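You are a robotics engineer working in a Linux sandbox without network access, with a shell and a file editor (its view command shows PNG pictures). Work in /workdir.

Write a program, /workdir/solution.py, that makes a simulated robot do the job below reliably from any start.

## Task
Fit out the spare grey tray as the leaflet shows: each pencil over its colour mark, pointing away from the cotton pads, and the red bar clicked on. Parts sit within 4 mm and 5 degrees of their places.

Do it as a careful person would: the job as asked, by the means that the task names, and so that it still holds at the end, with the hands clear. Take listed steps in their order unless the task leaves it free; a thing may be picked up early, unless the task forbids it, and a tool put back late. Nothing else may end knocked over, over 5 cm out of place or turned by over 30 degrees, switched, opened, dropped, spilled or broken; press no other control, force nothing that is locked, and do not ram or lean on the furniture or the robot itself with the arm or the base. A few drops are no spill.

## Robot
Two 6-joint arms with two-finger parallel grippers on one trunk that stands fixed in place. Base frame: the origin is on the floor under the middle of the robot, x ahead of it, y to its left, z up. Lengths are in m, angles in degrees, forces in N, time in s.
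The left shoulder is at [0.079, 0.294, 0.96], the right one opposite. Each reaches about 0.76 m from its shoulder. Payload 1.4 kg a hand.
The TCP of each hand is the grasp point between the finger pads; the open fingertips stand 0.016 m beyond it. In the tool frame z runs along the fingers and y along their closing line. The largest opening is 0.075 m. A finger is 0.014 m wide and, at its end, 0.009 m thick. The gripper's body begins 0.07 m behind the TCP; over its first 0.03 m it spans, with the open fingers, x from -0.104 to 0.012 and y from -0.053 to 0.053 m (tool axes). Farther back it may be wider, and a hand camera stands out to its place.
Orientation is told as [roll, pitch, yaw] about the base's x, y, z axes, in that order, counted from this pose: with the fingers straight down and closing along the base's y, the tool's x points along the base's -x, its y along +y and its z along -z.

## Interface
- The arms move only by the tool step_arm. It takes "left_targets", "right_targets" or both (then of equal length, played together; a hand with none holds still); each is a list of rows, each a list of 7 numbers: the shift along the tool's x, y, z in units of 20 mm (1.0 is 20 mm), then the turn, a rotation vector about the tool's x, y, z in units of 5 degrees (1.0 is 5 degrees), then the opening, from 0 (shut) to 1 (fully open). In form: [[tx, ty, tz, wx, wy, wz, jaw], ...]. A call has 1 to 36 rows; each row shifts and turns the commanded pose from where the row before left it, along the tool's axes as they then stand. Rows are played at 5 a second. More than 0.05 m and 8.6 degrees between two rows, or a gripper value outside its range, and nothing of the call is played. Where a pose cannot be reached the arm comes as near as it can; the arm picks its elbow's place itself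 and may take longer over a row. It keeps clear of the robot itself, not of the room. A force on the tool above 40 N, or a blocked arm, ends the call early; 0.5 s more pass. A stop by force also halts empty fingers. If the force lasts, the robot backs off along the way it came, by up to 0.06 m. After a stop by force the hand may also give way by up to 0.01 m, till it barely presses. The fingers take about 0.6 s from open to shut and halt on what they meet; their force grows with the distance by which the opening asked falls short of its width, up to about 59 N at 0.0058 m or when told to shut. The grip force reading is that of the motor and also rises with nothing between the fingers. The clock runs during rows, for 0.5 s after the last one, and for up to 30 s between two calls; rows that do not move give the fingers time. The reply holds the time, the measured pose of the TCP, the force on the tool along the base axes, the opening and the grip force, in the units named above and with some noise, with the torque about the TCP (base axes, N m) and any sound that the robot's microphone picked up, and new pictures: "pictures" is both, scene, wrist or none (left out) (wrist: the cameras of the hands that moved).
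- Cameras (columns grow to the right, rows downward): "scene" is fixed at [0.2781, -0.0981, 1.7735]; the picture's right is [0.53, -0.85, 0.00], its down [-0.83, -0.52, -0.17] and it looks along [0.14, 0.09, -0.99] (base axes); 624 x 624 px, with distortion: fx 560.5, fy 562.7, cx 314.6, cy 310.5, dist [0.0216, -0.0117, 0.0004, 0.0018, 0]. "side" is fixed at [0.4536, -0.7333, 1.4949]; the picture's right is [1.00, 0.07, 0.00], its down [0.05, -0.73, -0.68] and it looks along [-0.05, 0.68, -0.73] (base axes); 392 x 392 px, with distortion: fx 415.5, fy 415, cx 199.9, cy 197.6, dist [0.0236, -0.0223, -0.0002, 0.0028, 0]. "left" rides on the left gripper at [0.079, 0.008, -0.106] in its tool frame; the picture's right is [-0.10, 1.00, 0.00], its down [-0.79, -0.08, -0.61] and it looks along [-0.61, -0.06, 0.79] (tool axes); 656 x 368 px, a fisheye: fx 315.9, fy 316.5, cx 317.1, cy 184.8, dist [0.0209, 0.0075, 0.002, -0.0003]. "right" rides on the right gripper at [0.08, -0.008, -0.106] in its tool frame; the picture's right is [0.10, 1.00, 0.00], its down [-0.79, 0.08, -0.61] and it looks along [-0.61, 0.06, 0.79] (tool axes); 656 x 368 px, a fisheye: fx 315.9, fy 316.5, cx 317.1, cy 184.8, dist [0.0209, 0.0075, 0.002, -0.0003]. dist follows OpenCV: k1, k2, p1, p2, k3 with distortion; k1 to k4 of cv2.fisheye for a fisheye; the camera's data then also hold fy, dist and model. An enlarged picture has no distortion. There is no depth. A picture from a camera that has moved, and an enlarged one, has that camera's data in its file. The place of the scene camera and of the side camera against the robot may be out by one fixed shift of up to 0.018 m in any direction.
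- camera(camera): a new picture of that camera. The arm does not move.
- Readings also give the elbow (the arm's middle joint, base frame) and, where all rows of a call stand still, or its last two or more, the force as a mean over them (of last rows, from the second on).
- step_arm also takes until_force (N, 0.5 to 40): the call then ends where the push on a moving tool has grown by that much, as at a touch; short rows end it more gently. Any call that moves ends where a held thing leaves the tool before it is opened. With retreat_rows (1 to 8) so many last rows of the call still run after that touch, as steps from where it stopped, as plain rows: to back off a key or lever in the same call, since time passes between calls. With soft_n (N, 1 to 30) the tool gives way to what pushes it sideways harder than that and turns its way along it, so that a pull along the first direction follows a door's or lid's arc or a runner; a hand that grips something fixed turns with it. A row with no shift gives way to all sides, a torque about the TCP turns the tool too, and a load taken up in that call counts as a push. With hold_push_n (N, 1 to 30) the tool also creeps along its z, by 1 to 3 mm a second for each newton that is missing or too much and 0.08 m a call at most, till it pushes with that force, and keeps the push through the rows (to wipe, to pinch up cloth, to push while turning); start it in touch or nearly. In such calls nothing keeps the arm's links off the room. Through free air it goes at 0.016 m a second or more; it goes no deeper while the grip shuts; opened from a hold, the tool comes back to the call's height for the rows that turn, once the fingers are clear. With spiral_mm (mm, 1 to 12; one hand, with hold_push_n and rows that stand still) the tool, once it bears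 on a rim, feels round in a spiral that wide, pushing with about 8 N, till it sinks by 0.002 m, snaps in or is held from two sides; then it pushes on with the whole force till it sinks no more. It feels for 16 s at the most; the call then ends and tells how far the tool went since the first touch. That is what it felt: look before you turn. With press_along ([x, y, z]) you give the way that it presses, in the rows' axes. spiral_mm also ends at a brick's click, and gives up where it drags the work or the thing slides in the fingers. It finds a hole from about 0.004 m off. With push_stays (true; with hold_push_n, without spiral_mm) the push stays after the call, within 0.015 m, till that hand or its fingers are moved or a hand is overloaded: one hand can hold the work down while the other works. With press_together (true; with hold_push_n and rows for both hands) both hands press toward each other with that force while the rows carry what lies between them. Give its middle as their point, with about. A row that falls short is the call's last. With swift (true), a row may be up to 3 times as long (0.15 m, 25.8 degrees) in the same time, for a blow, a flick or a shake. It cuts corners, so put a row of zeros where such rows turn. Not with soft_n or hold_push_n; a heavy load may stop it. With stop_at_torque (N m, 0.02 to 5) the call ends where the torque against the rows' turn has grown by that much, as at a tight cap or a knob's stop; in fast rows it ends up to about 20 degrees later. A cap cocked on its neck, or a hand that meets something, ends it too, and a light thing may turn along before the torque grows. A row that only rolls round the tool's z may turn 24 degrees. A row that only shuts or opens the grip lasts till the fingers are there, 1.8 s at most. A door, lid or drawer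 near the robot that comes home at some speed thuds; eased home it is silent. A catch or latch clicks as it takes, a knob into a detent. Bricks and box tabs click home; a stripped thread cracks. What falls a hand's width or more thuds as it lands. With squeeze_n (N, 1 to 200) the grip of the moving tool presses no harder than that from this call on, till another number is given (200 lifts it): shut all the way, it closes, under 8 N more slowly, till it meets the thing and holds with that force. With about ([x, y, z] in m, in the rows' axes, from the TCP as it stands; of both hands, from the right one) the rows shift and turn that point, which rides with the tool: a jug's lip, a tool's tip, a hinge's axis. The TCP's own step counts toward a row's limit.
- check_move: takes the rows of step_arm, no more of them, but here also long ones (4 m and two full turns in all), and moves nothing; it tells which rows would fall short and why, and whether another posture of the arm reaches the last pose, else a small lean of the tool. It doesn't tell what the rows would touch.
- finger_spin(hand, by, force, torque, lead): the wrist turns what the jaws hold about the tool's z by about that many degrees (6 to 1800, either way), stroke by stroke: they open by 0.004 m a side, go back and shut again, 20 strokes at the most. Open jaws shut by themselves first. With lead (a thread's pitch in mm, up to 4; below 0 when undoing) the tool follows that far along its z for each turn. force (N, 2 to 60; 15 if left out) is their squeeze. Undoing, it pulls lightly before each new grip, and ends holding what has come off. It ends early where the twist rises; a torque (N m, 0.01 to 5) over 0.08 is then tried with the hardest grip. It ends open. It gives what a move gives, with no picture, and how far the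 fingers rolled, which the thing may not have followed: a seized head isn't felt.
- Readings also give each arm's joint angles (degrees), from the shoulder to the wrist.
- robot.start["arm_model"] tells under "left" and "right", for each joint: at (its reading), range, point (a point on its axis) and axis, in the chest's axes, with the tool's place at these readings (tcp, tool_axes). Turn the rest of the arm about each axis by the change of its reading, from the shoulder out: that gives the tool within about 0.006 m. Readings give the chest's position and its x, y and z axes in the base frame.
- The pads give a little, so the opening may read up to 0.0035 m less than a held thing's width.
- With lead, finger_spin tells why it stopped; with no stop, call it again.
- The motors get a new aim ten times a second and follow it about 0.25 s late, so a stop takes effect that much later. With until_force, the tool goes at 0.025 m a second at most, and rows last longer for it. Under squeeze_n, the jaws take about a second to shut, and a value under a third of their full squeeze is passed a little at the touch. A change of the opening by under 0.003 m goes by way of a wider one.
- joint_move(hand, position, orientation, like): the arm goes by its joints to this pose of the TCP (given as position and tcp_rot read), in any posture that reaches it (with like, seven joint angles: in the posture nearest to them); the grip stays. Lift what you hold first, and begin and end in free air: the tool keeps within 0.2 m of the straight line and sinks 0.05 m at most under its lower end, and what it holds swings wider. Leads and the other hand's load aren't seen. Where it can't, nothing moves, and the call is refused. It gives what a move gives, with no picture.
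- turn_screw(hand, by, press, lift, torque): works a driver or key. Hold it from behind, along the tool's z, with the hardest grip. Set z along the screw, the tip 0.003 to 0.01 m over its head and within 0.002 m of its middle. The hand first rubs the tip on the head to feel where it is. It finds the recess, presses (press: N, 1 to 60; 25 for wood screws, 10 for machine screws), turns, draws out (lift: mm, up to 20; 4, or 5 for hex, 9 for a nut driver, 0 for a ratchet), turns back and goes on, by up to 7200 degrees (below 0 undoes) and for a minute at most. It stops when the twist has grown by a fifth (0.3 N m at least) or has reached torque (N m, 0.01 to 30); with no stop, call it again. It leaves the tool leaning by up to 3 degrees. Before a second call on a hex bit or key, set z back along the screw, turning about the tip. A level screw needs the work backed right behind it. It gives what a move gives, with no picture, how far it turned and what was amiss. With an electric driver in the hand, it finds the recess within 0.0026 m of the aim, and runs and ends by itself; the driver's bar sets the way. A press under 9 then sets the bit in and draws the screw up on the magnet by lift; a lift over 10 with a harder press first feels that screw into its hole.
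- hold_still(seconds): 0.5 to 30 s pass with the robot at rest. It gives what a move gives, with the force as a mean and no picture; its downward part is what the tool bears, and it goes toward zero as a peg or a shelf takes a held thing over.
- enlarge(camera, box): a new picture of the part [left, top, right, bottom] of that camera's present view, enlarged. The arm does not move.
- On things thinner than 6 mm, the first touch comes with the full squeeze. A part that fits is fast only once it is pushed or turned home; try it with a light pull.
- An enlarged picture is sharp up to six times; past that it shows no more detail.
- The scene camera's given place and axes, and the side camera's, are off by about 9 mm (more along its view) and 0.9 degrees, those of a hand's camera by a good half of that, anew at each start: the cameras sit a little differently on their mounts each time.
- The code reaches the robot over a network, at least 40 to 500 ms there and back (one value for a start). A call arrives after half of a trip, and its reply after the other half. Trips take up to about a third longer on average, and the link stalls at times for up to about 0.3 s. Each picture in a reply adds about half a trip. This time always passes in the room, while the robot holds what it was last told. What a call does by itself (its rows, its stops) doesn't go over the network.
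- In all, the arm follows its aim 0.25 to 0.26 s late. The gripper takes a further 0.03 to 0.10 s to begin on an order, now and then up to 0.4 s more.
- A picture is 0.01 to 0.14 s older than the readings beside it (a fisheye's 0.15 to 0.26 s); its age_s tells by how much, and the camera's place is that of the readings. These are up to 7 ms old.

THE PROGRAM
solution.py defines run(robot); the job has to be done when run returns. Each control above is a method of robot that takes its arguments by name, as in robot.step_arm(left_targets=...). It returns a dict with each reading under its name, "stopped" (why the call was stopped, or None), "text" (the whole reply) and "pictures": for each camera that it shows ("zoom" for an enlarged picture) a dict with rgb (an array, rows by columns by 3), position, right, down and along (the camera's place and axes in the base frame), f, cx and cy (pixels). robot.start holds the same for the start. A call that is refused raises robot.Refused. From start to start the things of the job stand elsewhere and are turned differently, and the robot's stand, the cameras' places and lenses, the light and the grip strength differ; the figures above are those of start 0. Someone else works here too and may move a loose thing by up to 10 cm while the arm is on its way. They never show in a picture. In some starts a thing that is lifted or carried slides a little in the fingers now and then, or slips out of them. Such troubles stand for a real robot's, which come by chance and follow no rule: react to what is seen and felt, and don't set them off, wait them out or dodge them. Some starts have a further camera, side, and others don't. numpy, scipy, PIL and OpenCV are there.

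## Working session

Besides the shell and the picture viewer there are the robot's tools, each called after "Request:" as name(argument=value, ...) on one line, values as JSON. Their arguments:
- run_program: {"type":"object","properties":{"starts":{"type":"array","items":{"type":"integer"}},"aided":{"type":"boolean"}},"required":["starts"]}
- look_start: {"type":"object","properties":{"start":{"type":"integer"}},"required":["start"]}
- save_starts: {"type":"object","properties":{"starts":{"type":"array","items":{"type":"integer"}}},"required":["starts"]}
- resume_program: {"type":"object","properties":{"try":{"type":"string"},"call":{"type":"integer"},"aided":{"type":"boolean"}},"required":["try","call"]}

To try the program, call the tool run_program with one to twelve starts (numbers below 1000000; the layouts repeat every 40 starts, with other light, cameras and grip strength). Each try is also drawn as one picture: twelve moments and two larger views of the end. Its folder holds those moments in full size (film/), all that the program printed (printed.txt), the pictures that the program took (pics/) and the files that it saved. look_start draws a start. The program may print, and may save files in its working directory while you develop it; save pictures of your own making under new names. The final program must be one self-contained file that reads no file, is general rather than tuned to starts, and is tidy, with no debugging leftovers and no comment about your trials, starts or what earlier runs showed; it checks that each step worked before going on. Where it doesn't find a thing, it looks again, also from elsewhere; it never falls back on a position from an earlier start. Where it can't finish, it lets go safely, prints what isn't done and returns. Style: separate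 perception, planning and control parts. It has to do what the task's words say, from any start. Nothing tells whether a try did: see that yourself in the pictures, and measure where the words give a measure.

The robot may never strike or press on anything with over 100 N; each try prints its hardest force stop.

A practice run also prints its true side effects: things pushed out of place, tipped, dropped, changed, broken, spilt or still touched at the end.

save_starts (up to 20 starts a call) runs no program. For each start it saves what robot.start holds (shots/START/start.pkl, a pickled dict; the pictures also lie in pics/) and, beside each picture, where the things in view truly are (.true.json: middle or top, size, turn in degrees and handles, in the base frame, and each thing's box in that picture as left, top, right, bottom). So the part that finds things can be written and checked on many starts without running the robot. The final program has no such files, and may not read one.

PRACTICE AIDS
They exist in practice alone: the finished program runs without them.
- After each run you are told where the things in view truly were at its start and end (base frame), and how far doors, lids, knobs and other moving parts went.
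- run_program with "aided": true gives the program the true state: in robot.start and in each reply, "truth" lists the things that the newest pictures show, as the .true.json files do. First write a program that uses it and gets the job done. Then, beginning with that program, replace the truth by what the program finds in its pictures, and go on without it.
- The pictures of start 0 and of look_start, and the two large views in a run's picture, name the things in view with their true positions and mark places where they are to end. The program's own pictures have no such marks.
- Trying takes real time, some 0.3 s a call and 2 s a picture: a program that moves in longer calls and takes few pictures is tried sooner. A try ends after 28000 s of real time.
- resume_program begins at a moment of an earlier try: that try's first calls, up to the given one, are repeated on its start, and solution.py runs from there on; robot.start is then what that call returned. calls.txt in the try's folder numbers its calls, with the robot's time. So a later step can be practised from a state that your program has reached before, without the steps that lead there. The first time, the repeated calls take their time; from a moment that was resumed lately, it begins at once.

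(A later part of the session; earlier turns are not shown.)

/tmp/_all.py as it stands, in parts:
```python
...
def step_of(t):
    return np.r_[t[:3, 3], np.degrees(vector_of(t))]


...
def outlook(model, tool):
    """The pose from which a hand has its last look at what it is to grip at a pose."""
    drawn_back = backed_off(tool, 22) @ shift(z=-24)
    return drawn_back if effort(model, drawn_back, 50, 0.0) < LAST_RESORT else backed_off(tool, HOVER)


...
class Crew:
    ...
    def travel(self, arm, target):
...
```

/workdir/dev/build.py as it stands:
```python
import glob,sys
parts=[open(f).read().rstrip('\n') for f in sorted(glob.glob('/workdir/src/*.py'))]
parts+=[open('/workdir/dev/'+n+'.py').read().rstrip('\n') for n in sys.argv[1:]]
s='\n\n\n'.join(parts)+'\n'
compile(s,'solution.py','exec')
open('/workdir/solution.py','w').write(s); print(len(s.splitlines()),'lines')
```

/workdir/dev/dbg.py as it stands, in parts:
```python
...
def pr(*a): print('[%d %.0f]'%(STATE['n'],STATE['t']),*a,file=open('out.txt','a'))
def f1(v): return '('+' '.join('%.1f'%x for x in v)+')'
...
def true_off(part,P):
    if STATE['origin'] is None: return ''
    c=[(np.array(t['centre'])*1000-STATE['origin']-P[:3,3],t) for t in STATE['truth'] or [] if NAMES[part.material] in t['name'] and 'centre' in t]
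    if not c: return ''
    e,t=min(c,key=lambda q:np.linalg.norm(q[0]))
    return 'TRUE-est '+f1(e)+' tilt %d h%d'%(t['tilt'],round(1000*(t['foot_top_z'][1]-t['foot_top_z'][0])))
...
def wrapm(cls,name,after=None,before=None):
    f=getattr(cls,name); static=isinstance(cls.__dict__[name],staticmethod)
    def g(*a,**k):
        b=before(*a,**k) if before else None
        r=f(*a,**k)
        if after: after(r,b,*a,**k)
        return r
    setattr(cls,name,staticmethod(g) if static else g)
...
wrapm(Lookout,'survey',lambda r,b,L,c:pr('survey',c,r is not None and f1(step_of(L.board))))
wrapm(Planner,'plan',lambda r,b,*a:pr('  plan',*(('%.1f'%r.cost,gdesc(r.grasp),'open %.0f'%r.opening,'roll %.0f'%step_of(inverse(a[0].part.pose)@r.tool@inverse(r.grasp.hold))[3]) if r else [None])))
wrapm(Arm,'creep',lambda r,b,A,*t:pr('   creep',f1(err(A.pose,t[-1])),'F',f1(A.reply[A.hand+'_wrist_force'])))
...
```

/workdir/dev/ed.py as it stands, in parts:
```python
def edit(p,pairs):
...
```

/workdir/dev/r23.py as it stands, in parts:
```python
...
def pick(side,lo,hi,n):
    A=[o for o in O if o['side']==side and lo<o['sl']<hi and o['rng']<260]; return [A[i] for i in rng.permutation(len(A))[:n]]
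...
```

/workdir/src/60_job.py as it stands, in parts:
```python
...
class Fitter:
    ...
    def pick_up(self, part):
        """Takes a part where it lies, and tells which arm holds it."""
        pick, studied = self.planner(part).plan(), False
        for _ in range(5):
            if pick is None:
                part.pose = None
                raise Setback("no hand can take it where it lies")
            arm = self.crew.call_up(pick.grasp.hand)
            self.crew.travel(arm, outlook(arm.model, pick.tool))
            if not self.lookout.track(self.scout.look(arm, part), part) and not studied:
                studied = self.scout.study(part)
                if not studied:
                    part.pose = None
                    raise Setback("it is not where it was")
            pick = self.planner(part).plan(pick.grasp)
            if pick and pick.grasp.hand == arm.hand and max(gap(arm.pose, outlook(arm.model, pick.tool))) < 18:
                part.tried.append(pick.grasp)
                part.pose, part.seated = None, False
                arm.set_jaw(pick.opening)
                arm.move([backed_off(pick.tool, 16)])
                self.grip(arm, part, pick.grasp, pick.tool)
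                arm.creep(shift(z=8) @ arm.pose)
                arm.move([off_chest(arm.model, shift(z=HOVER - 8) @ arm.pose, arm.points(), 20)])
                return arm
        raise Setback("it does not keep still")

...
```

```bash
cd /workdir; cat src/50_arm.py; cat dev/t25.py; time python dev/build.py dbg
```

```text
# ======================================================================
# Control: the arms
# ======================================================================


class Setback(Exception):
    """A step has not worked and has to be begun anew."""


class OutOfReach(Setback):
    """An arm has come as near to a pose as it can."""


class Arm:
    """Moves a hand through true poses in the board's frame, leading each joint by its friction.

    `part` is what the hand holds, `grasp` how it holds it, and `idle` tells that the fingers stand
    wide open and clear of things. A move that is cut short is a Setback.
    """

    LEAST_STEP = 0.12

    def __init__(self, robot, hand):
        self.robot, self.hand = robot, hand
        self.kinematics = Kinematics(robot.start, hand)
        self.command = tool_reading(robot.start, hand)
        lens = inverse(self.command) @ View(robot.start["pictures"][hand]).given
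        self.model = HandModel(self.kinematics, lens, self.kinematics.solve(self.command))
        self.lag = Lag(self.kinematics)
        self.jaw, self.part, self.grasp, self.heard, self.idle = FULL_OPENING, None, None, "", True
        self._note(robot.start)

    @property
    def pose(self):
        return self.model.tool()

    @property
    def part_pose(self):
        return self.pose @ inverse(self.grasp.hold)

    @property
    def load(self):
        """The solids of what the hand holds, in the tool's frame."""
        return placed(self.part.solids, inverse(self.grasp.hold)) if self.part else []

    def points(self):
        """Points on the hand and its load, in the tool's frame."""
        load = [carry(inverse(self.grasp.hold), self.part.points)] if self.part else []
        return np.vstack([*hand_points(math.ceil(max(self.opening, self.jaw))), *load])

    def _note(self, reply, path=()):
        self.reply = reply
        self.opening = reply[self.hand + "_opening"] * 1000
        self.heard += str(reply.get("heard", ""))
        self.model.pass_through([*path, self.kinematics.solve(tool_reading(reply, self.hand))])

    def anchor(self):
        """Makes the commanded pose the one that the arm stands at, a little off the robot's body if need be."""
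        for _ in range(4):
            self.command = tool_reading(self.reply, self.hand)
            angles = Rotation.from_matrix((self.command @ DOWN)[:3, :3]).as_euler("xyz", degrees=True)
            try:
                self._note(self.robot.joint_move(hand=self.hand, position=(self.command[:3, 3] / 1000).tolist(),
                                                 orientation=angles.tolist()))
                if not self.reply["stopped"]:
                    return
            except self.robot.Refused:
                rows = [self._row(shift(6, 0, 3) @ self.command) for _ in range(3)]
                self._note(self.robot.step_arm(**{self.hand + "_targets": rows}))

    def _row(self, command):
        step, self.command = step_of(inverse(self.command) @ command), command
        return np.r_[step[:3] / 20, step[3:] / 5, self.jaw / FULL_OPENING].tolist()

    def _play(self, rows, path=(), **options):
        """Plays rows that lead along a path of joint readings."""
        for first in range(0, len(rows), 36):
            reply = self.robot.step_arm(**{self.hand + "_targets": rows[first:first + 36]}, **options)
            if reply["stopped"] or any("out of reach" in key for key in reply):
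                self._note(reply)
                self.anchor()
                raise Setback(reply["stopped"]) if reply["stopped"] else OutOfReach(f"the {self.hand} arm falls short")
            self._note(reply, path[first:first + 36][:-1])

    def follow(self, path, learn=True):
        """Takes the joint readings along a path, and learns from what is left how far to lead them."""
        joints, way, run, commands = self.model.joints, np.zeros(6), np.zeros(6), [self.command]
        for wanted in path:
            moving = np.abs(wanted - joints) > self.LEAST_STEP
            step = np.where(moving, wanted - joints, 0)
            run = np.where(step * way < 0, 0, run) + np.abs(step)
            joints, way = joints + step, np.where(moving, np.sign(step), way)
            aim = self.kinematics.within_limits(joints + self.lag.expected(joints, way))
            commands += between(commands[-1], self.kinematics.forward(aim), 48, 8.4)
        self._play([self._row(command) for command in commands[1:]], path)
        if learn:
            self.lag.learn(joints, way * (run > 0.5), aim - self.model.joints, np.linalg.norm(run))

    def swing(self, joints):
        """Turns all joints evenly to some readings."""
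        count = int(np.abs(joints - self.model.joints).max() / 5) + 1
        self.follow(np.linspace(self.model.joints, joints, count + 1)[1:])

    def move(self, targets, pace=10.0, learn=True):
        """Goes in straight lines through true poses, `pace` mm a row."""
        poses = [self.pose]
        for target in targets:
            poses += between(poses[-1], target, pace, min(7.0, pace / 3))
        joints, play, path = self.model.joints, self.model.play, []
        for t in poses[1:]:
            link = self.model.joints_for(t)
            play = np.clip(play - (link - joints - play), -self.model.BACKLASH, self.model.BACKLASH)
            joints = link - play
            path.append(joints)
        self.follow(path, learn)

    def creep(self, *targets):
        """A slow move that may touch things. Tells how far (mm) the hand has stayed above its aim."""
        self.move(targets, 3.5, learn=False)
        return (self.pose - targets[-1])[2, 3]

    def settle(self, target, tolerance):
        """Repeats the last bit of a move that has ended too far off along one of the board's axes."""
        for _ in range(3):
            if np.any(np.abs(self.pose - target)[:3, 3] > tolerance):
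                self.creep(target)

    def press(self, force):
        """Pushes straight down with a force (N) for a moment."""
        self._play([self._row(self.command)] * 10, hold_push_n=force, press_along=(-self.pose[2, :3]).tolist())
        self.anchor()

    def _ease(self):
        """Rows after which the joints rest within their friction, pressing on nothing."""
        joints = self.model.joints
        middle = joints + self.lag.expected(joints, np.zeros(6))
        band = 0.5 * np.abs(joints + self.lag.expected(joints, np.ones(6)) - middle)
        eased = np.clip(self.kinematics.solve(self.command), middle - band, middle + band)
        return [self._row(command) for command in between(self.command, self.kinematics.forward(eased), 48, 8.4)]

    def set_jaw(self, opening, **options):
        rows = self._ease()
        self.jaw, self.idle = float(np.clip(opening, 0, FULL_OPENING)), False
        self._play(rows + [self._row(self.command)], **options)

    def open_wide(self, *targets):
        """Opens the hand as far as the chest leaves room for, here and at some poses that it is to go to."""
        opening = next((opening for opening in (FULL_OPENING, 62, 50, 40) if all(
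            chest_room(self.model, t, np.vstack(hand_points(int(opening)))) > 15 for t in (self.pose, *targets))), 30)
        if opening != self.jaw:
            self.set_jaw(opening)
        self.idle = True

    def picture(self):
        """A picture from the hand at rest, with the camera's pose as the readings give it."""
        self._play(self._ease(), pictures="wrist")
        view = View(self.reply["pictures"][self.hand])
        view.pose = self.model.camera()
        return view


class Crew:
    """Both arms: the one at work is routed over all obstacles, the other waits at the side."""

    GATE, PARK = (340, 280, 1000, 0), (60, 560, 1010, 90)

    def __init__(self, robot, world):
        self.world, self.parked = world, set()
        self.arms = {hand: Arm(robot, hand) for hand in ("left", "right")}
        self.models = {hand: arm.model for hand, arm in self.arms.items()}

    @staticmethod
    def _joints(arm, station):
        x, y, z, yaw = station
        side = 1 if arm.hand == "left" else -1
        return arm.kinematics.solve(shift(x, side * y, z) @ turn(Z_AXIS, side * yaw) @ DOWN)

    def at_work(self):
        return [arm for arm in self.arms.values() if arm not in self.parked]

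    def nearest(self):
        """The arm that is at work, or else the one whose shoulder is nearer to the tray."""
        return min(self.at_work() or self.arms.values(), key=lambda arm: np.linalg.norm(arm.model.stand[:2, 3]))

    def beside(self, arm):
        """The solids of the other hand and its load, if it is at work too."""
        return [solid for other in self.at_work() if other is not arm
                for solid in placed(sum(hand_solids(other.opening), []) + other.load, other.pose)]

    def swing_aside(self, arm):
        """Parks an arm that stands high over the table."""
        arm.swing(self._joints(arm, self.PARK))
        self.parked.add(arm)

    def park(self, arm):
        if arm not in self.parked:
            self.travel(arm, arm.model.tool_at(self._joints(arm, self.GATE)))
            self.swing_aside(arm)

    def call_up(self, hand=None):
        """Gives the work area to one arm, or clears it."""
        for arm in self.at_work():
            if arm.hand != hand:
                self.park(arm)
        return self.arms.get(hand)

    def travel(self, arm, target):
        if arm in self.parked:
            self.parked.remove(arm)
            arm.swing(self._joints(arm, self.GATE))
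        if arm.idle:
            arm.open_wide(target)
        way = route(arm.model, target, arm.points(), self.world.obstacles() + self.beside(arm))
        arm.follow([arm.model.joints_for(t) for t in way])
        if arm.idle:
            arm.open_wide()
exec(open('/workdir/dev/plib.py').read())
for s in map(int,sys.argv[1:]):
    W,M,O=setup(s); out=[]; T0=time.time()
    for p in W.parts:
        txt=''
        for leg in range(3):
            P=Planner(W,M,p); k=P.plan()
            if k is None: txt+='NOPLAN'; break
            o=P.onward(k.grasp); sw=step_of(inverse(k.grasp.face)@inverse(p.pose)@k.tool@inverse(k.grasp.hold)@k.grasp.face)
            txt+="%.0f"%k.cost+"r%.0f"%sw[3]*bool(abs(sw[3])>15 and p.kind!="pencil")+"k%.0f"%sw[5]*bool(abs(sw[5])>5)
            if isinstance(o,Handover): txt+='H'; o=P.onward(o.grasp)
            if o.final:
                d=step_of(inverse(p.goal)@o.place); lift=(o.place-p.goal)[2,3]
                lift=carry(o.place,p.points)[:,2].min()-carry(p.goal,p.points)[:,2].min(); pit=np.degrees(np.arcsin(o.place[2,0])); txt+='^%.0f'%lift*bool(lift>.3 and p.kind!='pencil')+'p%.0f'%pit*bool(abs(pit)>1)
                break
            txt+='S'; p.pose=o.place
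        p.pose=p.goal; out.append(p.name[:2]+txt)
    print(s,O[:2].round(),' '.join(out),'%.0fs'%(time.time()-T0),flush=True)
2577 lines
real	0m0.181s
user	0m0.160s
sys	0m0.021s
```

```bash
cd /workdir; cat dev/plib.py | head -30; (python dev/t25.py 8 20 25 27 > v/a.txt 2>&1 &  python dev/t25.py 14 26 28 29 > v/b.txt 2>&1; wait); cat v/a.txt v/b.txt
```

```text
exec(open('/workdir/dev/lib.py').read())
def desc(W,p,g):
    h=g.hold; tip=carry(h,(0,0,16)); sg=1 if h[0,0]>0 else -1
    return '%s off%+d lean%+d'%(g.hand[0],tip[0]*sg,-np.degrees(np.arcsin(h[0,2]))*sg)
def setup(s):
    d,T=start(s); O=np.r_[tray_xy(T),748]; W=World(); M={}
    for h in('left','right'):
        K=Kinematics(d,h); M[h]=HandModel(K,shift(79,8,-106),K.solve(tool_reading(d,h))); M[h].begin(shift(*O))
    rests=[t for t in T if tname(t)=='rest']
    for p in W.parts:
        if p.kind=='pencil': p.pose=shift(RACK_X[RACK.index(p.material)],RACK_Y,RACK_Z)@turn(Z_AXIS,90 if p.material in('turquoise','orange') else -90); continue
        t=rests.pop() if p.material=='rest' else [t for t in T if tname(t)==p.material][0]
        p.pose=W.resting(p,tpose(t,O)@turn(X_AXIS,90 if t['tilt']>60 else 0))
    return W,M,O
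8 [256.   5.] di4 fi3 se7 pi3 pu2 bl2 tu2 gr2 ye4 or4 re5 co20r-21k-30S0 gr8^5p-15 pi18^12p-15 re2 51s
20 [356. -95.] di1 fi3 se3 pi4 pu2 bl2 tu3 gr2 ye2 or2 re4 co0 gr2 pi1 re0 37s
25 [406. -95.] di2 fi13r38 seNOPLAN pi4 pu3 bl3 tu3 gr3 ye2 or2 re5 co0 gr2 pi1 re1 84s
27 [406.  55.] di1 fi7 se2 pi3 pu2 bl3 tu2 gr2 ye2 or2 re3 co4p-15 gr3 pi5 re2 41s
14 [256. -45.] di4 fi3 se4 pi3 pu2 bl2 tu2 gr2 ye4 or4 re5 co0 gr8^5p-15 pi9^5p15 re14H^2 52s
26 [406. -95.] di2 fi17r21k15 se12r-38 pi4 pu3 bl3 tu3 gr3 ye2 or2 re5 co0 gr2 pi1 re1 45s
28 [406.  55.] di1 fi0 se4 pi3 pu2 bl2 tu2 gr2 ye2 or2 re3 co4p-15 gr3 pi5 re2 40s
29 [406. -45.] di2 fi5r-21 se12r21 pi4 pu2 bl3 tu2 gr2 ye2 or2 re4 co1 gr6 pi1 re0 53s
```

```bash
cd /workdir; cat src/33_find.py src/34_lookout.py
```

```text
def chroma(tones):
    """The hue and saturation of log colours as a point in a plane; grey lies at its origin."""
    r, g, b = np.moveaxis(np.exp(tones - TONES["table"]), -1, 0)
    return np.stack([(r - g) * 2.1, (r + g - 2 * b) * 1.2], -1) / (r + g + b)[..., None]


def likeness(tones, expected, shading=0.0):
    """How well log colours match (0 to 1) a colour that may be up to `shading` darker, or shine if it is dark."""
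    wanted = chroma(expected)
    error, vivid = chroma(tones) - wanted, np.linalg.norm(wanted, axis=-1)
    radial = (error * unit(wanted)).sum(-1)
    aside = (error ** 2).sum(-1) - radial ** 2
    level = np.log(np.exp(expected).sum(-1))
    light = np.log(np.exp(tones).sum(-1)) - level
    light = light - np.clip(light, -shading, np.maximum(SHEEN - level, 0))
    return np.exp(-0.5 * (aside / (0.05 + 0.08 * vivid) ** 2 + (radial / (0.06 + 0.25 * vivid)) ** 2
                          + (light / (0.14 + 0.3 * vivid)) ** 2))


def render(solids, eye, rays):
    """What rays meet: its expected log colour, its range, and whether its colour is known."""
    index, ranges, normals = cast(solids, eye, rays)
    names = np.array([s.material for s in solids] + [UNKNOWN])[index]
    known = names != UNKNOWN
    expected = np.zeros((len(names), 3))
    if known.any():
        expected[known] = tone_of(names[known], normals[known])
    return expected, ranges, known


def first_edge(colours):
    """The place, as a fractional index, of the first marked change in a row of colours."""
    change = np.linalg.norm(np.gradient(colours, axis=0), axis=1)
    peak = np.flatnonzero((change >= ndimage.maximum_filter1d(change, 5)) & (change > 0.5 * change.max()))[0]
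    near = np.arange(max(peak - 3, 0), min(peak + 4, len(change)))
    return np.average(near, weights=np.maximum(change[near] - 0.6 * change[peak], 1e-9))


def paint_end(view, part, t, scenery, tint, side):
    """Where a pencil's paint ends, near the blunt end (`side` -1) or the point (1) of a pose.

    Gives how far along the pencil that is from where it is expected, the variance of this, and
    how much more what follows looks like bare wood than like the scenery; None if it does not show.
    """
    step, eye = 0.25, view.pose[:3, 3]
    outward = np.arange(-30, 32, step)
    local_eye = carry(inverse(t), eye)
    facing = unit(local_eye * [0, 1, 1])
    line = (PAINT[side > 0] + side * outward)[:, None] * X_AXIS + PENCIL_RADIUS * facing
    points = carry(t, line + np.array([0, -1.0, 1.0])[:, None, None] * np.cross(X_AXIS, facing))
    pixels = view.project(points)
    tones = view.sample(pixels).mean(0) - tint
    behind, ranges, known = render(scenery, eye, unit(points[0] - eye))
    shown = view.shows(pixels[0]) & (ranges > np.linalg.norm(points[0] - eye, axis=1) - 1)
    hues, nominal = chroma(tones), chroma(TONES[part.material])
    painted = shown & (outward < 0) & (np.linalg.norm(hues - nominal, axis=1) < 0.5 * np.linalg.norm(nominal))
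    if painted.sum() < 16:
        return None
    foreign = np.linalg.norm(hues - np.median(hues[painted], 0), axis=1) / np.linalg.norm(nominal)
    foreign = ndimage.uniform_filter1d(np.minimum(foreign, 0.7) * shown, 13)
    rise = np.roll(foreign, -8) - np.roll(ndimage.maximum_filter1d(foreign, 101, origin=50), 8)
    rise[~ndimage.binary_erosion(shown, iterations=14)] = 0
    k = rise.argmax()
    if rise[k] < 0.2:
        return None
    edge = outward[k - 14] + step * first_edge(ndimage.gaussian_filter1d(np.exp(tones), 1.0, axis=0)[k - 14:k + 14])
    bare = np.flatnonzero(shown & (np.abs(outward - outward[k] - 4.5) < 3))
    wood = likeness(tones[bare], TONES["cedar"], 0.4) - np.where(known, likeness(tones, behind, 0.25), 0.4)[bare]
    slant = (local_eye - line[k]) @ X_AXIS / ((local_eye - line[k]) @ facing)
    pixel = step / np.linalg.norm(pixels[0, k + 1] - pixels[0, k])
    return side * edge, 0.1 + pixel ** 2 / 2 + slant ** 2, wood.mean()


def along_paint(view, part, t, scenery, tint, held):
    """The motion along a pencil, and end for end unless it is held, that fits a pose to its paint; None if unseen."""
    ends = {side: paint_end(view, part, t, scenery, tint, side) for side in (-1, 1)}
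    rows = [(side, *end) for side, end in ends.items() if end]
    if not rows:
        return None
    sides, slides, variances, wood = np.transpose(rows)
    slide = np.average(slides, weights=1 / variances) if np.ptp(slides) < 8 else slides[variances.argmin()]
    return shift(slide + sum(PAINT)) @ turn(Z_AXIS, 180) if sides @ wood < -0.45 and not held else shift(slide)


class Evidence:
    """Weighs the colours that a view shows around a spot for and against a body lying there."""

    def __init__(self, view, scenery, solids, body_pose):
        self.eye = view.pose[:3, 3]
        corners = np.vstack([s.corners for s in solids])
        half = np.abs(corners).max(0)
        half[1:] = half[1:].max()
        grid = np.array(list(itertools.product(np.linspace(-1, 1, 9), (-1, 1), (-1, 1))))
        outline = view.project(carry(body_pose, grid * (half + [25, 12, 12])))
        region = np.zeros(view.size[::-1], np.uint8)
        cv2.fillConvexPoly(region, cv2.convexHull(np.int32(outline.clip(-3000, 3000))), 1)
        stride = int(math.sqrt(region.sum() / 5000)) + 1
        pixels = np.argwhere(region[::stride, ::stride])[:, ::-1] * float(stride)
        pixels = pixels[view.shows(pixels)]
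        self.rays = view.rays(pixels)
        self.tones = view.tone[np.int32(pixels[:, 1]), np.int32(pixels[:, 0])]
        expected, self.ranges, known = render(scenery, self.eye, self.rays)
        ground = known & ~np.isfinite(cast(placed(solids, body_pose), self.eye, self.rays)[1])
        self.tint = np.median((self.tones - expected)[ground], 0) if ground.sum() > 20 else np.zeros(3)
        self.tones = self.tones - self.tint
        self.without = np.where(known, likeness(self.tones, expected, 0.25), 0.4)

    def gain(self, solids, body_pose):
        """How much better the colours are explained with the body: in all, and per pixel of it."""
        expected, ranges, known = render(placed(solids, body_pose), self.eye, self.rays)
        shown = known & (ranges < self.ranges + 1)
        gains = (likeness(self.tones, expected + 0.1, 0.3) - self.without)[shown]
        return gains.sum(), gains.sum() / (len(gains) + 5)


class Sighting:
    """A part's pose fitted in a view, with how well the picture bears it out.

    With `ranging` off, the picture is not trusted for the part's distance from the camera.
    A sighting is `clear`, `likely`, `ruled_out`, or none of these where the picture shows too little.
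    """

    def __init__(self, view, part, guess, covariance, scenery, evidence, ranging):
        values, vectors = np.linalg.eigh(covariance)
        spread = vectors * np.sqrt(values.clip(1e-6))
        eye = carry(inverse(guess), view.pose[:3, 3])
        away = np.zeros(6)
        if not ranging:
            seen = Outline(view, part.solids, guess, scenery).points
            away[:3] = 4 * unit(unit(seen - eye).sum(0))
        reach = min(22.0, 3 + 6 * view.focal[0] / np.linalg.norm(eye))
        fit = Fit([view], part.solids, guess, np.column_stack([spread, away]), scenery, reach)
        self.pose, self.share, self.covariance = guess @ nudge(spread @ fit.state[:6]), fit.share, covariance
        self.doubt = spread @ np.linalg.inv(fit.information)[:6, :6] @ spread.T
        self.gain, self.mean_gain = evidence.gain(part.solids, fit.pose)
        self.merit = max(self.gain, 0.1) * self.share ** 2 * (1 + 0.15 * guess[2, 2]) * (0.6 if guess[2, 2] < -0.5 else 1)
        self.clear = fit.count > 25 and self.share > 0.75
        self.likely = (fit.count > (2 if self.mean_gain > 0.4 else 12)
                       and self.share > (0.45 if self.mean_gain > 0.12 else 0.62 if self.mean_gain > -0.15 else 0.8))
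        self.ruled_out = not self.likely and (self.mean_gain < -0.15 or fit.missed > 6 and self.share < 0.4)


def sight(view, part, guesses, scenery, loyal=True, held=False):
    """The best sighting of a part out of some guesses, each a pose and its covariance.

    When `loyal`, a likely sighting from the first guess gives way only to a clearly better one.
    """
    evidence = Evidence(view, scenery, part.solids, guesses[0][0])
    first, *others = (Sighting(view, part, *guess, scenery, evidence, not held) for guess in guesses)
    if loyal and first.likely:
        others = [s for s in others if s.gain > 1.1 * max(first.gain, 10) and s.merit > 1.15 * first.merit]
    best = max([first] + others, key=lambda s: s.merit)
    if part.kind == "pencil":
        motion = along_paint(view, part, best.pose, scenery, evidence.tint, held)
        best.clear = False
        if motion is not None:
            pinned = np.diag([0.05, 1, 1, 1, 1, 1]) @ adjoint(pose(motion[:3, :3]))
            best = Sighting(view, part, best.pose @ motion, pinned @ best.covariance @ pinned.T, scenery, evidence, not held)
    return best


class Survey:
    """The work area as some views from one place show it, searched for parts by their colours."""

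    CELL, HEIGHT = 1.5, 6.0

    def __init__(self, views, world, blinds=()):
        self.views, self.world, self.blinds = views, world, list(blinds)
        self.xs, self.ys = np.arange(*WORK_X, self.CELL), np.arange(*WORK_Y, self.CELL)
        self.tones = np.zeros((len(self.ys), len(self.xs), 3), np.float32)
        self.shown = np.zeros(self.tones.shape[:2], bool)
        for view in sorted(views, key=lambda v: v.focal[0]):
            tones, shown = overhead(view, np.eye(4), self.xs, self.ys, self.HEIGHT, silhouette(view, self.blinds))
            self.tones[shown] = tones[shown]
            self.shown |= shown
        solids = world.solids()
        index = self._paint(solids)
        names = np.array([s.material for s in solids] + [UNKNOWN])[index]
        error = self.tones - np.array([TONES.get(s.material, TONES["wall"]) for s in solids])[index]
        ground = self.shown & np.isin(names, GROUNDS)
        if ground.any():
            cast_off = np.median(error[ground], 0)
            light = (error - cast_off).mean(2)
            ground &= np.abs(error - cast_off - light[..., None]).max(2) < 0.08
            field = np.zeros_like(light)
            for limit in (0.5, 0.2):
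                weight = np.float32(ground & (np.abs(light - field) < limit))
                field = cv2.blur(weight * light, (75, 75)) / (cv2.blur(weight, (75, 75)) + 0.02)
            self.tones -= np.float32(cast_off + field[..., None])

    def _paint(self, solids):
        """Which solid covers each cell, as seen from the camera (-1: none)."""
        eye = self.views[0].pose[:3, 3]
        index = np.full(self.shown.shape, -1, np.int32)
        for i in np.argsort([s.corners[:, 2].max() for s in solids]):
            offsets = solids[i].corners - eye
            flat = eye[:2] + offsets[:, :2] * (self.HEIGHT - eye[2]) / np.minimum(offsets[:, 2:], -5)
            cells = np.int32((flat - [self.xs[0], self.ys[0]]) / self.CELL * 4).clip(-30000, 30000)
            cv2.fillConvexPoly(index, cv2.convexHull(cells), int(i), shift=2)
        return index

    def lines(self, part, count):
        """Level poses along which the part's colour shows, likeliest first."""
        solids = self.world.solids(part)
        index = self._paint(solids)
        expected = np.array([TONES.get(s.material, TONES["wall"]) for s in solids] + [np.zeros(3)])[index]
        plain = np.array([s.material in GROUNDS for s in solids] + [False])[index]
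        behind = np.where(plain, likeness(self.tones, expected, 0.1), likeness(self.tones, expected, 0.6))
        pale = part.material in ("pads", "divider")
        own = likeness(self.tones, TONES[part.material] + 0.05, 0.1 if pale else 0.55)
        alike = np.array([s.material == part.material for s in solids] + [False])[index]
        colour = np.float32(self.shown * ~ndimage.binary_dilation(alike) * own ** 2 / (own + behind + 0.02))
        length, narrow, wide = 2 * part.half[0], 2 * part.half[1:].min(), 2 * part.half[1:].max()
        inner = (length * 0.95, wide * 0.9 if pale or part.kind == "block" else narrow)
        sizes = [tuple(int(v / self.CELL / 2) * 2 + 1 for v in size)
                 for size in (inner, (length + 12, wide + 14), (length + 24, wide + 26))]
        hollow = np.prod(sizes[1]) / np.prod(sizes[2])
        side = int(np.hypot(*colour.shape))
        peaks = []
        for yaw in np.arange(0, 180, 2.0 if length > 100 else 5.0):
            warp = cv2.getRotationMatrix2D((colour.shape[1] / 2, colour.shape[0] / 2), yaw, 1)
            warp[:, 2] += (side - np.array(colour.shape[::-1])) / 2
            turned = cv2.warpAffine(colour, warp, (side, side))
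            body, near, far = (cv2.blur(turned, size) for size in sizes)
            score = body - (far - hollow * near) / (1 - hollow)
            for _ in range(2):
                _, best, _, spot = cv2.minMaxLoc(score)
                cv2.circle(score, spot, int(20 / self.CELL), -1, -1)
                cell = cv2.invertAffineTransform(warp) @ [*spot, 1]
                peaks.append((best, cell * self.CELL + [self.xs[0], self.ys[0]], yaw))
        chosen = []
        for score, spot, yaw in sorted(peaks, key=lambda p: -p[0]):
            offsets = [np.abs((spot - c[:2, 3]) @ c[:2, :2]) for c in chosen]
            if score > 0.15 and all(x > length / 2 or y > wide / 2 + 8 for x, y in offsets):
                chosen.append(shift(*spot, self.HEIGHT) @ turn(Z_AXIS, yaw))
        return chosen[:count]

    def best_view(self, t):
        def merit(view):
            pixel = view.project(t[:3, 3])
            return min(np.r_[pixel, view.size - pixel].min(), 110) * math.sqrt(view.focal[0])
        return max(self.views, key=merit)

    def examine(self, part, guesses):
        """The best fit of a part out of some level poses that it may lie in."""
        lying = [self.world.lying(part, level) for level in guesses] + part.homed(guesses[0])
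        return sight(self.best_view(guesses[0]), part, lying, self.world.solids(part) + self.blinds, loyal=False)

    def along(self, part, line):
        """Level poses in which a part would show its colour along a line."""
        eye = self.views[0].pose[:3, 3]
        guesses = []
        for lie in part.lies():
            level = line @ lie
            height = self.world.resting(part, level)[2, 3]
            level[:3, 3] = eye + (line[:3, 3] - eye) * (height - eye[2]) / (self.HEIGHT - eye[2])
            guesses.append(level @ shift(9.0 if part.kind == "pencil" else 0.0))
        return guesses

    def in_store(self, part):
        """The part's pose if it lies in the rack or stands in its holder."""
        if part.kind == "pencil":
            rows = np.abs(self.ys - RACK_Y) < 70
            own = likeness(self.tones[rows], TONES[part.material] + 0.05, 0.55) * self.shown[rows]
            eye = self.views[0].pose[:3, 3]
            seen_at = eye[0] + (RACK_X - eye[0]) * (self.HEIGHT - eye[2]) / (RACK_Z - eye[2])
            x = RACK_X[np.interp(seen_at, self.xs, ndimage.uniform_filter1d(own.mean(0), 3)).argmax()]
            sighting = self.examine(part, [shift(x, RACK_Y) @ turn(Z_AXIS, a) for a in (-90, 90)])
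            return sighting if sighting.share > 0.7 and sighting.mean_gain > 0.25 else None
        if part.material == "divider":
            sighting = self.examine(part, [shift(*DIVIDER_STAND)])
            return sighting if sighting.likely else None
        return None

    def find(self, part):
        """The part's likeliest pose; None if nothing looks enough like it."""
        sightings = []
        for line in self.lines(part, 3):
            sighting = self.examine(part, self.along(part, line))
            if sighting.share > 0.45 and sighting.mean_gain > (0.0 if sighting.share > 0.85 else 0.17):
                sightings.append(sighting)
                if sighting.share > 0.75 and sighting.mean_gain > 0.25:
                    break
        return max(sightings, key=lambda s: s.share * (s.mean_gain + 0.1), default=None)
class Lookout:
    """Takes pictures, and keeps the world and the hands' models true to what they show."""

    TILES = ((40, -280), (40, 0), (40, 280), (250, -260), (250, 0), (250, 260))
    USUAL_BOARD = shift(330, 0, BOARD_HEIGHT)

    def __init__(self, robot, world):
        self.robot, self.world = robot, world
        self.cameras = [name for name in ("scene", "side") if name in robot.start["pictures"]]
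        self.board = None

    def survey(self, camera):
        """The work area as a fixed camera shows it; None if the board cannot be made out."""
        whole = View(self.robot.camera(camera=camera)["pictures"][camera])
        known = self.board is not None
        whole.pose = inverse(self.board if known else self.USUAL_BOARD) @ whole.given
        solids, spread = self.world.board + self.world.tray, np.diag([20, 20, 20, 1.2, 1.2, 1.2]) ** 2
        blinds = placed(chest_solids(), whole.pose @ inverse(whole.given))
        guesses = match_board(whole, solids, range(-6, 7, 3) if known else range(-30, 31, 3), 100 if known else 400, blinds)
        fix = max((CameraFix([whole], solids, guess, spread, reach=10) for guess in guesses), key=lambda f: f.count)
        if fix.share < 0.35:
            return None
        whole.pose = fix.pose
        tiles = [self._zoom(camera, whole, spot) for spot in self.TILES]
        whole.pose = CameraFix(tiles, solids, fix.pose, spread / 9, reach=8).pose
        board = whole.given @ inverse(whole.pose)
        self.board = self.board if known else board
        return Survey(tiles + [whole], self.world, placed(chest_solids(), inverse(board)))

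    def _zoom(self, camera, whole, spot):
        half = whole.size[0] * 0.185
        middle = np.clip(whole.project(np.array([*spot, 0.0])), half, whole.size - half)
        corners = [int(v) for v in np.r_[middle - half, middle + half]]
        return View(self.robot.enlarge(camera=camera, box=corners)["pictures"]["zoom"])

    def locate(self, survey, parts):
        """Looks for parts in a survey. Each takes the pose found; those not found lose theirs."""
        for part in parts:
            part.pose = None
        for part in reversed(parts):
            sighting = survey.in_store(part)
            part.seated = sighting is not None
            sighting = sighting or survey.find(part)
            part.pose = sighting and part.upright(sighting.pose)

    def look(self, arm, others, without):
        """A picture from a hand's camera, which also corrects that hand's model.

        `others` are further solids that may hide things; `without` is a part not to rely on.
        """
        view, model, world = arm.picture(), arm.model, self.world
        marks = world.board + world.tray + world.shapes(lambda part: part.seated and part is not without)
        loose = world.shapes(lambda part: not part.seated or part is without)
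        guess, doubt = view.pose, model.doubt()
        riders = placed(hand_mask(arm.opening) + arm.load, inverse(model.mount)) + placed(loose + others, inverse(guess))
        reach = 5 + 3 * math.sqrt(4 * np.trace(doubt[:3, :3]) + 30 * np.trace(doubt[3:, 3:]))
        fix = CameraFix([view], marks, guess, doubt, riders, min(reach, 30))
        if fix.share < 0.72 and (reach > 30 or fix.missed > 60):
            view.pose = guess
            guesses = match_board(view, marks, range(-12, 13, 3), 110, placed(riders, guess))[:2]
            guesses += [shift(x, y) @ guess for x, y in ((0, 30), (0, -30), (20, 0), (-20, 0))]
            fixes = [CameraFix([view], marks, other, model.doubt(loose=True), riders, 25) for other in guesses]
            better = [f for f in fixes if f.share > max(fix.share + 0.12, 0.68) and f.count > 120]
            if better:
                fix = max(better, key=lambda f: f.share)
                model.loosen()
        view.fixed = fix.share > (0.68 if reach > 30 else 0.56) and fix.count > 25
        view.at_odds = not view.fixed and fix.missed > 100
        if view.fixed:
            model.correct(fix.pose, fix.information)
        view.pose, view.hand = model.camera(), placed(hand_mask(arm.opening), model.tool())
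        return view

    def track(self, view, part):
        """Finds a part anew in a hand's view, near where it was or else anywhere. Tells whether it is found."""
        world, sighting = self.world, None
        if part.pose is not None:
            guesses = [(part.pose, lying_spread(part.pose, 3, *((0.4, 0.4) if part.seated else (0.9, 1.3)), 2))]
            if not part.seated:
                guesses += [world.lying(part, levelled(part.pose) @ shift(slide)) for slide in (0, -7, 7)]
                guesses += part.homed(part.pose)
            sighting = sight(view, part, guesses, world.solids(part) + view.hand)
        if sighting is None or not sighting.likely:
            sighting = Survey([view], world, view.hand).find(part)
            part.seated = part.seated and sighting is None
        if sighting is not None:
            part.pose = part.upright(sighting.pose)
        return sighting is not None

    def pin_down(self, views, part):
        """Takes note of how views from two sides show a part that may lie anyhow at about its pose."""
        world, line = self.world, shift(*part.pose[:3, 3]) @ turn(Z_AXIS, heading(part.pose[:3, 0]))
        rolls = part.rolls + ((45, -45) if part.kind in ("wall", "bar") else ())
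        guesses = [part.pose] + [guess for guess, _ in part.homed(part.pose)]
        guesses += [world.resting(part, line @ turn(X_AXIS, roll)) for roll in rolls]
        scenes = [(view, world.solids(part) + view.hand) for view in views]
        scenes = [(view, scenery, Evidence(view, scenery, part.solids, part.pose)) for view, scenery in scenes]
        best = 0.0
        for guess in guesses:
            covariance, sightings = np.diag([4, 4, 5, 12 * (part.kind != "pencil"), 5, 4]) ** 2, []
            for view, scenery, evidence in scenes * 2:
                sightings.append(Sighting(view, part, guess, covariance, scenery, evidence, True))
                guess, covariance = sightings[-1].pose, sightings[-1].doubt + covariance / 16
            first, second = sightings[-2:]
            if first.likely and second.likely and first.merit * second.merit > best:
                best, part.pose = first.merit * second.merit, part.upright(guess)

    def in_hand(self, view, arm):
        """The tool's pose on the part that a hand holds, as its view shows it; None if the part is not there."""
        pads = shift(z=FINGERTIP - 4)
        spread = np.diag([1.5, 0.4, 1.2, 1.0, 1.2, 0.8]) ** 2
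        holds = [shift(slide) @ arm.grasp.hold @ pads for slide in (0, -5, 5)]
        guesses = [(arm.pose @ pads @ inverse(hold), adjoint(hold) @ spread @ adjoint(hold).T) for hold in holds]
        sighting = sight(view, arm.part, guesses, self.world.solids() + view.hand, held=True)
        if sighting.likely:
            return inverse(sighting.pose) @ arm.pose
        return None if sighting.ruled_out else arm.grasp.hold

    def offered(self, view, giver, where):
        """The pose of a part that the other hand holds near `where`; None if it is not there."""
        fingers = placed(hand_mask(giver.opening), where @ giver.grasp.hold)
        spread = np.diag([3.0, 3.0, 3.0, 1.5, 1.5, 1.5]) ** 2
        guesses = [(where @ shift(0, y), spread) for y in (0, 6, -6)]
        sighting = sight(view, giver.part, guesses, self.world.solids() + view.hand + fingers, held=True)
        if sighting.likely:
            return sighting.pose
        return None if sighting.ruled_out else where

    def in_place(self, view, part, earlier=None):
        """The sighting of a part that should sit in its place, but may have caught on something.

        How a block is tilted shows only with an `earlier` sighting from another side.
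        """
        spread = (2.0, 6.0) if part.kind == "block" else (0.6, 1.0)
        guesses = [(part.goal, lying_spread(part.goal, 2, *spread, 2))]
        if part.kind == "block" and earlier and earlier.likely:
            guesses = [(earlier.pose, earlier.doubt + lying_spread(earlier.pose, 0.5, 0.5, 1.0, 0.5))]
        if part.kind in ("wall", "block"):
            guesses += [self.world.lying(part, part.goal @ shift(x, y)) for x, y in ((-6, 0), (6, 0), (0, -4), (0, 4))]
        return sight(view, part, guesses, self.world.solids(part) + view.hand)
```

```bash
cd /workdir; python - <<'E'
exec(open('dev/ed.py').read())
edit('src/60_job.py',[("""            self.crew.travel(arm, outlook(arm.model, pick.tool))
            if not self.lookout.track""","""            part.tried.append(pick.grasp)
            self.crew.travel(arm, outlook(arm.model, pick.tool))
            part.tried.pop()
            if not self.lookout.track""")])
E
cat >> dev/dbg.py <<'E'
wrapm(Scout,'study',lambda r,b,S,p:pr('  STUDY',p.name,r,p.pose is not None and f1(step_of(p.pose)),p.pose is not None and true_off(p,p.pose)))
wrapm(Scout,'search',None,lambda S,p:pr('  SEARCH',p.name))
E
sed -i "s/'roll %.0f'%step_of(inverse(a\[0\].part.pose)@r.tool@inverse(r.grasp.hold))\[3\]/'swing '+f1(step_of(inverse(a[0].part.pose)@r.tool@inverse(r.grasp.hold))[3:])/" dev/dbg.py; grep -n swing dev/dbg.py | cut -c1-200; python dev/build.py dbg
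```

```text
93:wrapm(Planner,'plan',lambda r,b,*a:pr('  plan',*(('%.1f'%r.cost,gdesc(r.grasp),'open %.0f'%r.opening,'swing '+f1(step_of(inverse(a[0].part.pose)@r.tool@inverse(r.grasp.hold))[3:])) if r else [None]
2581 lines
```

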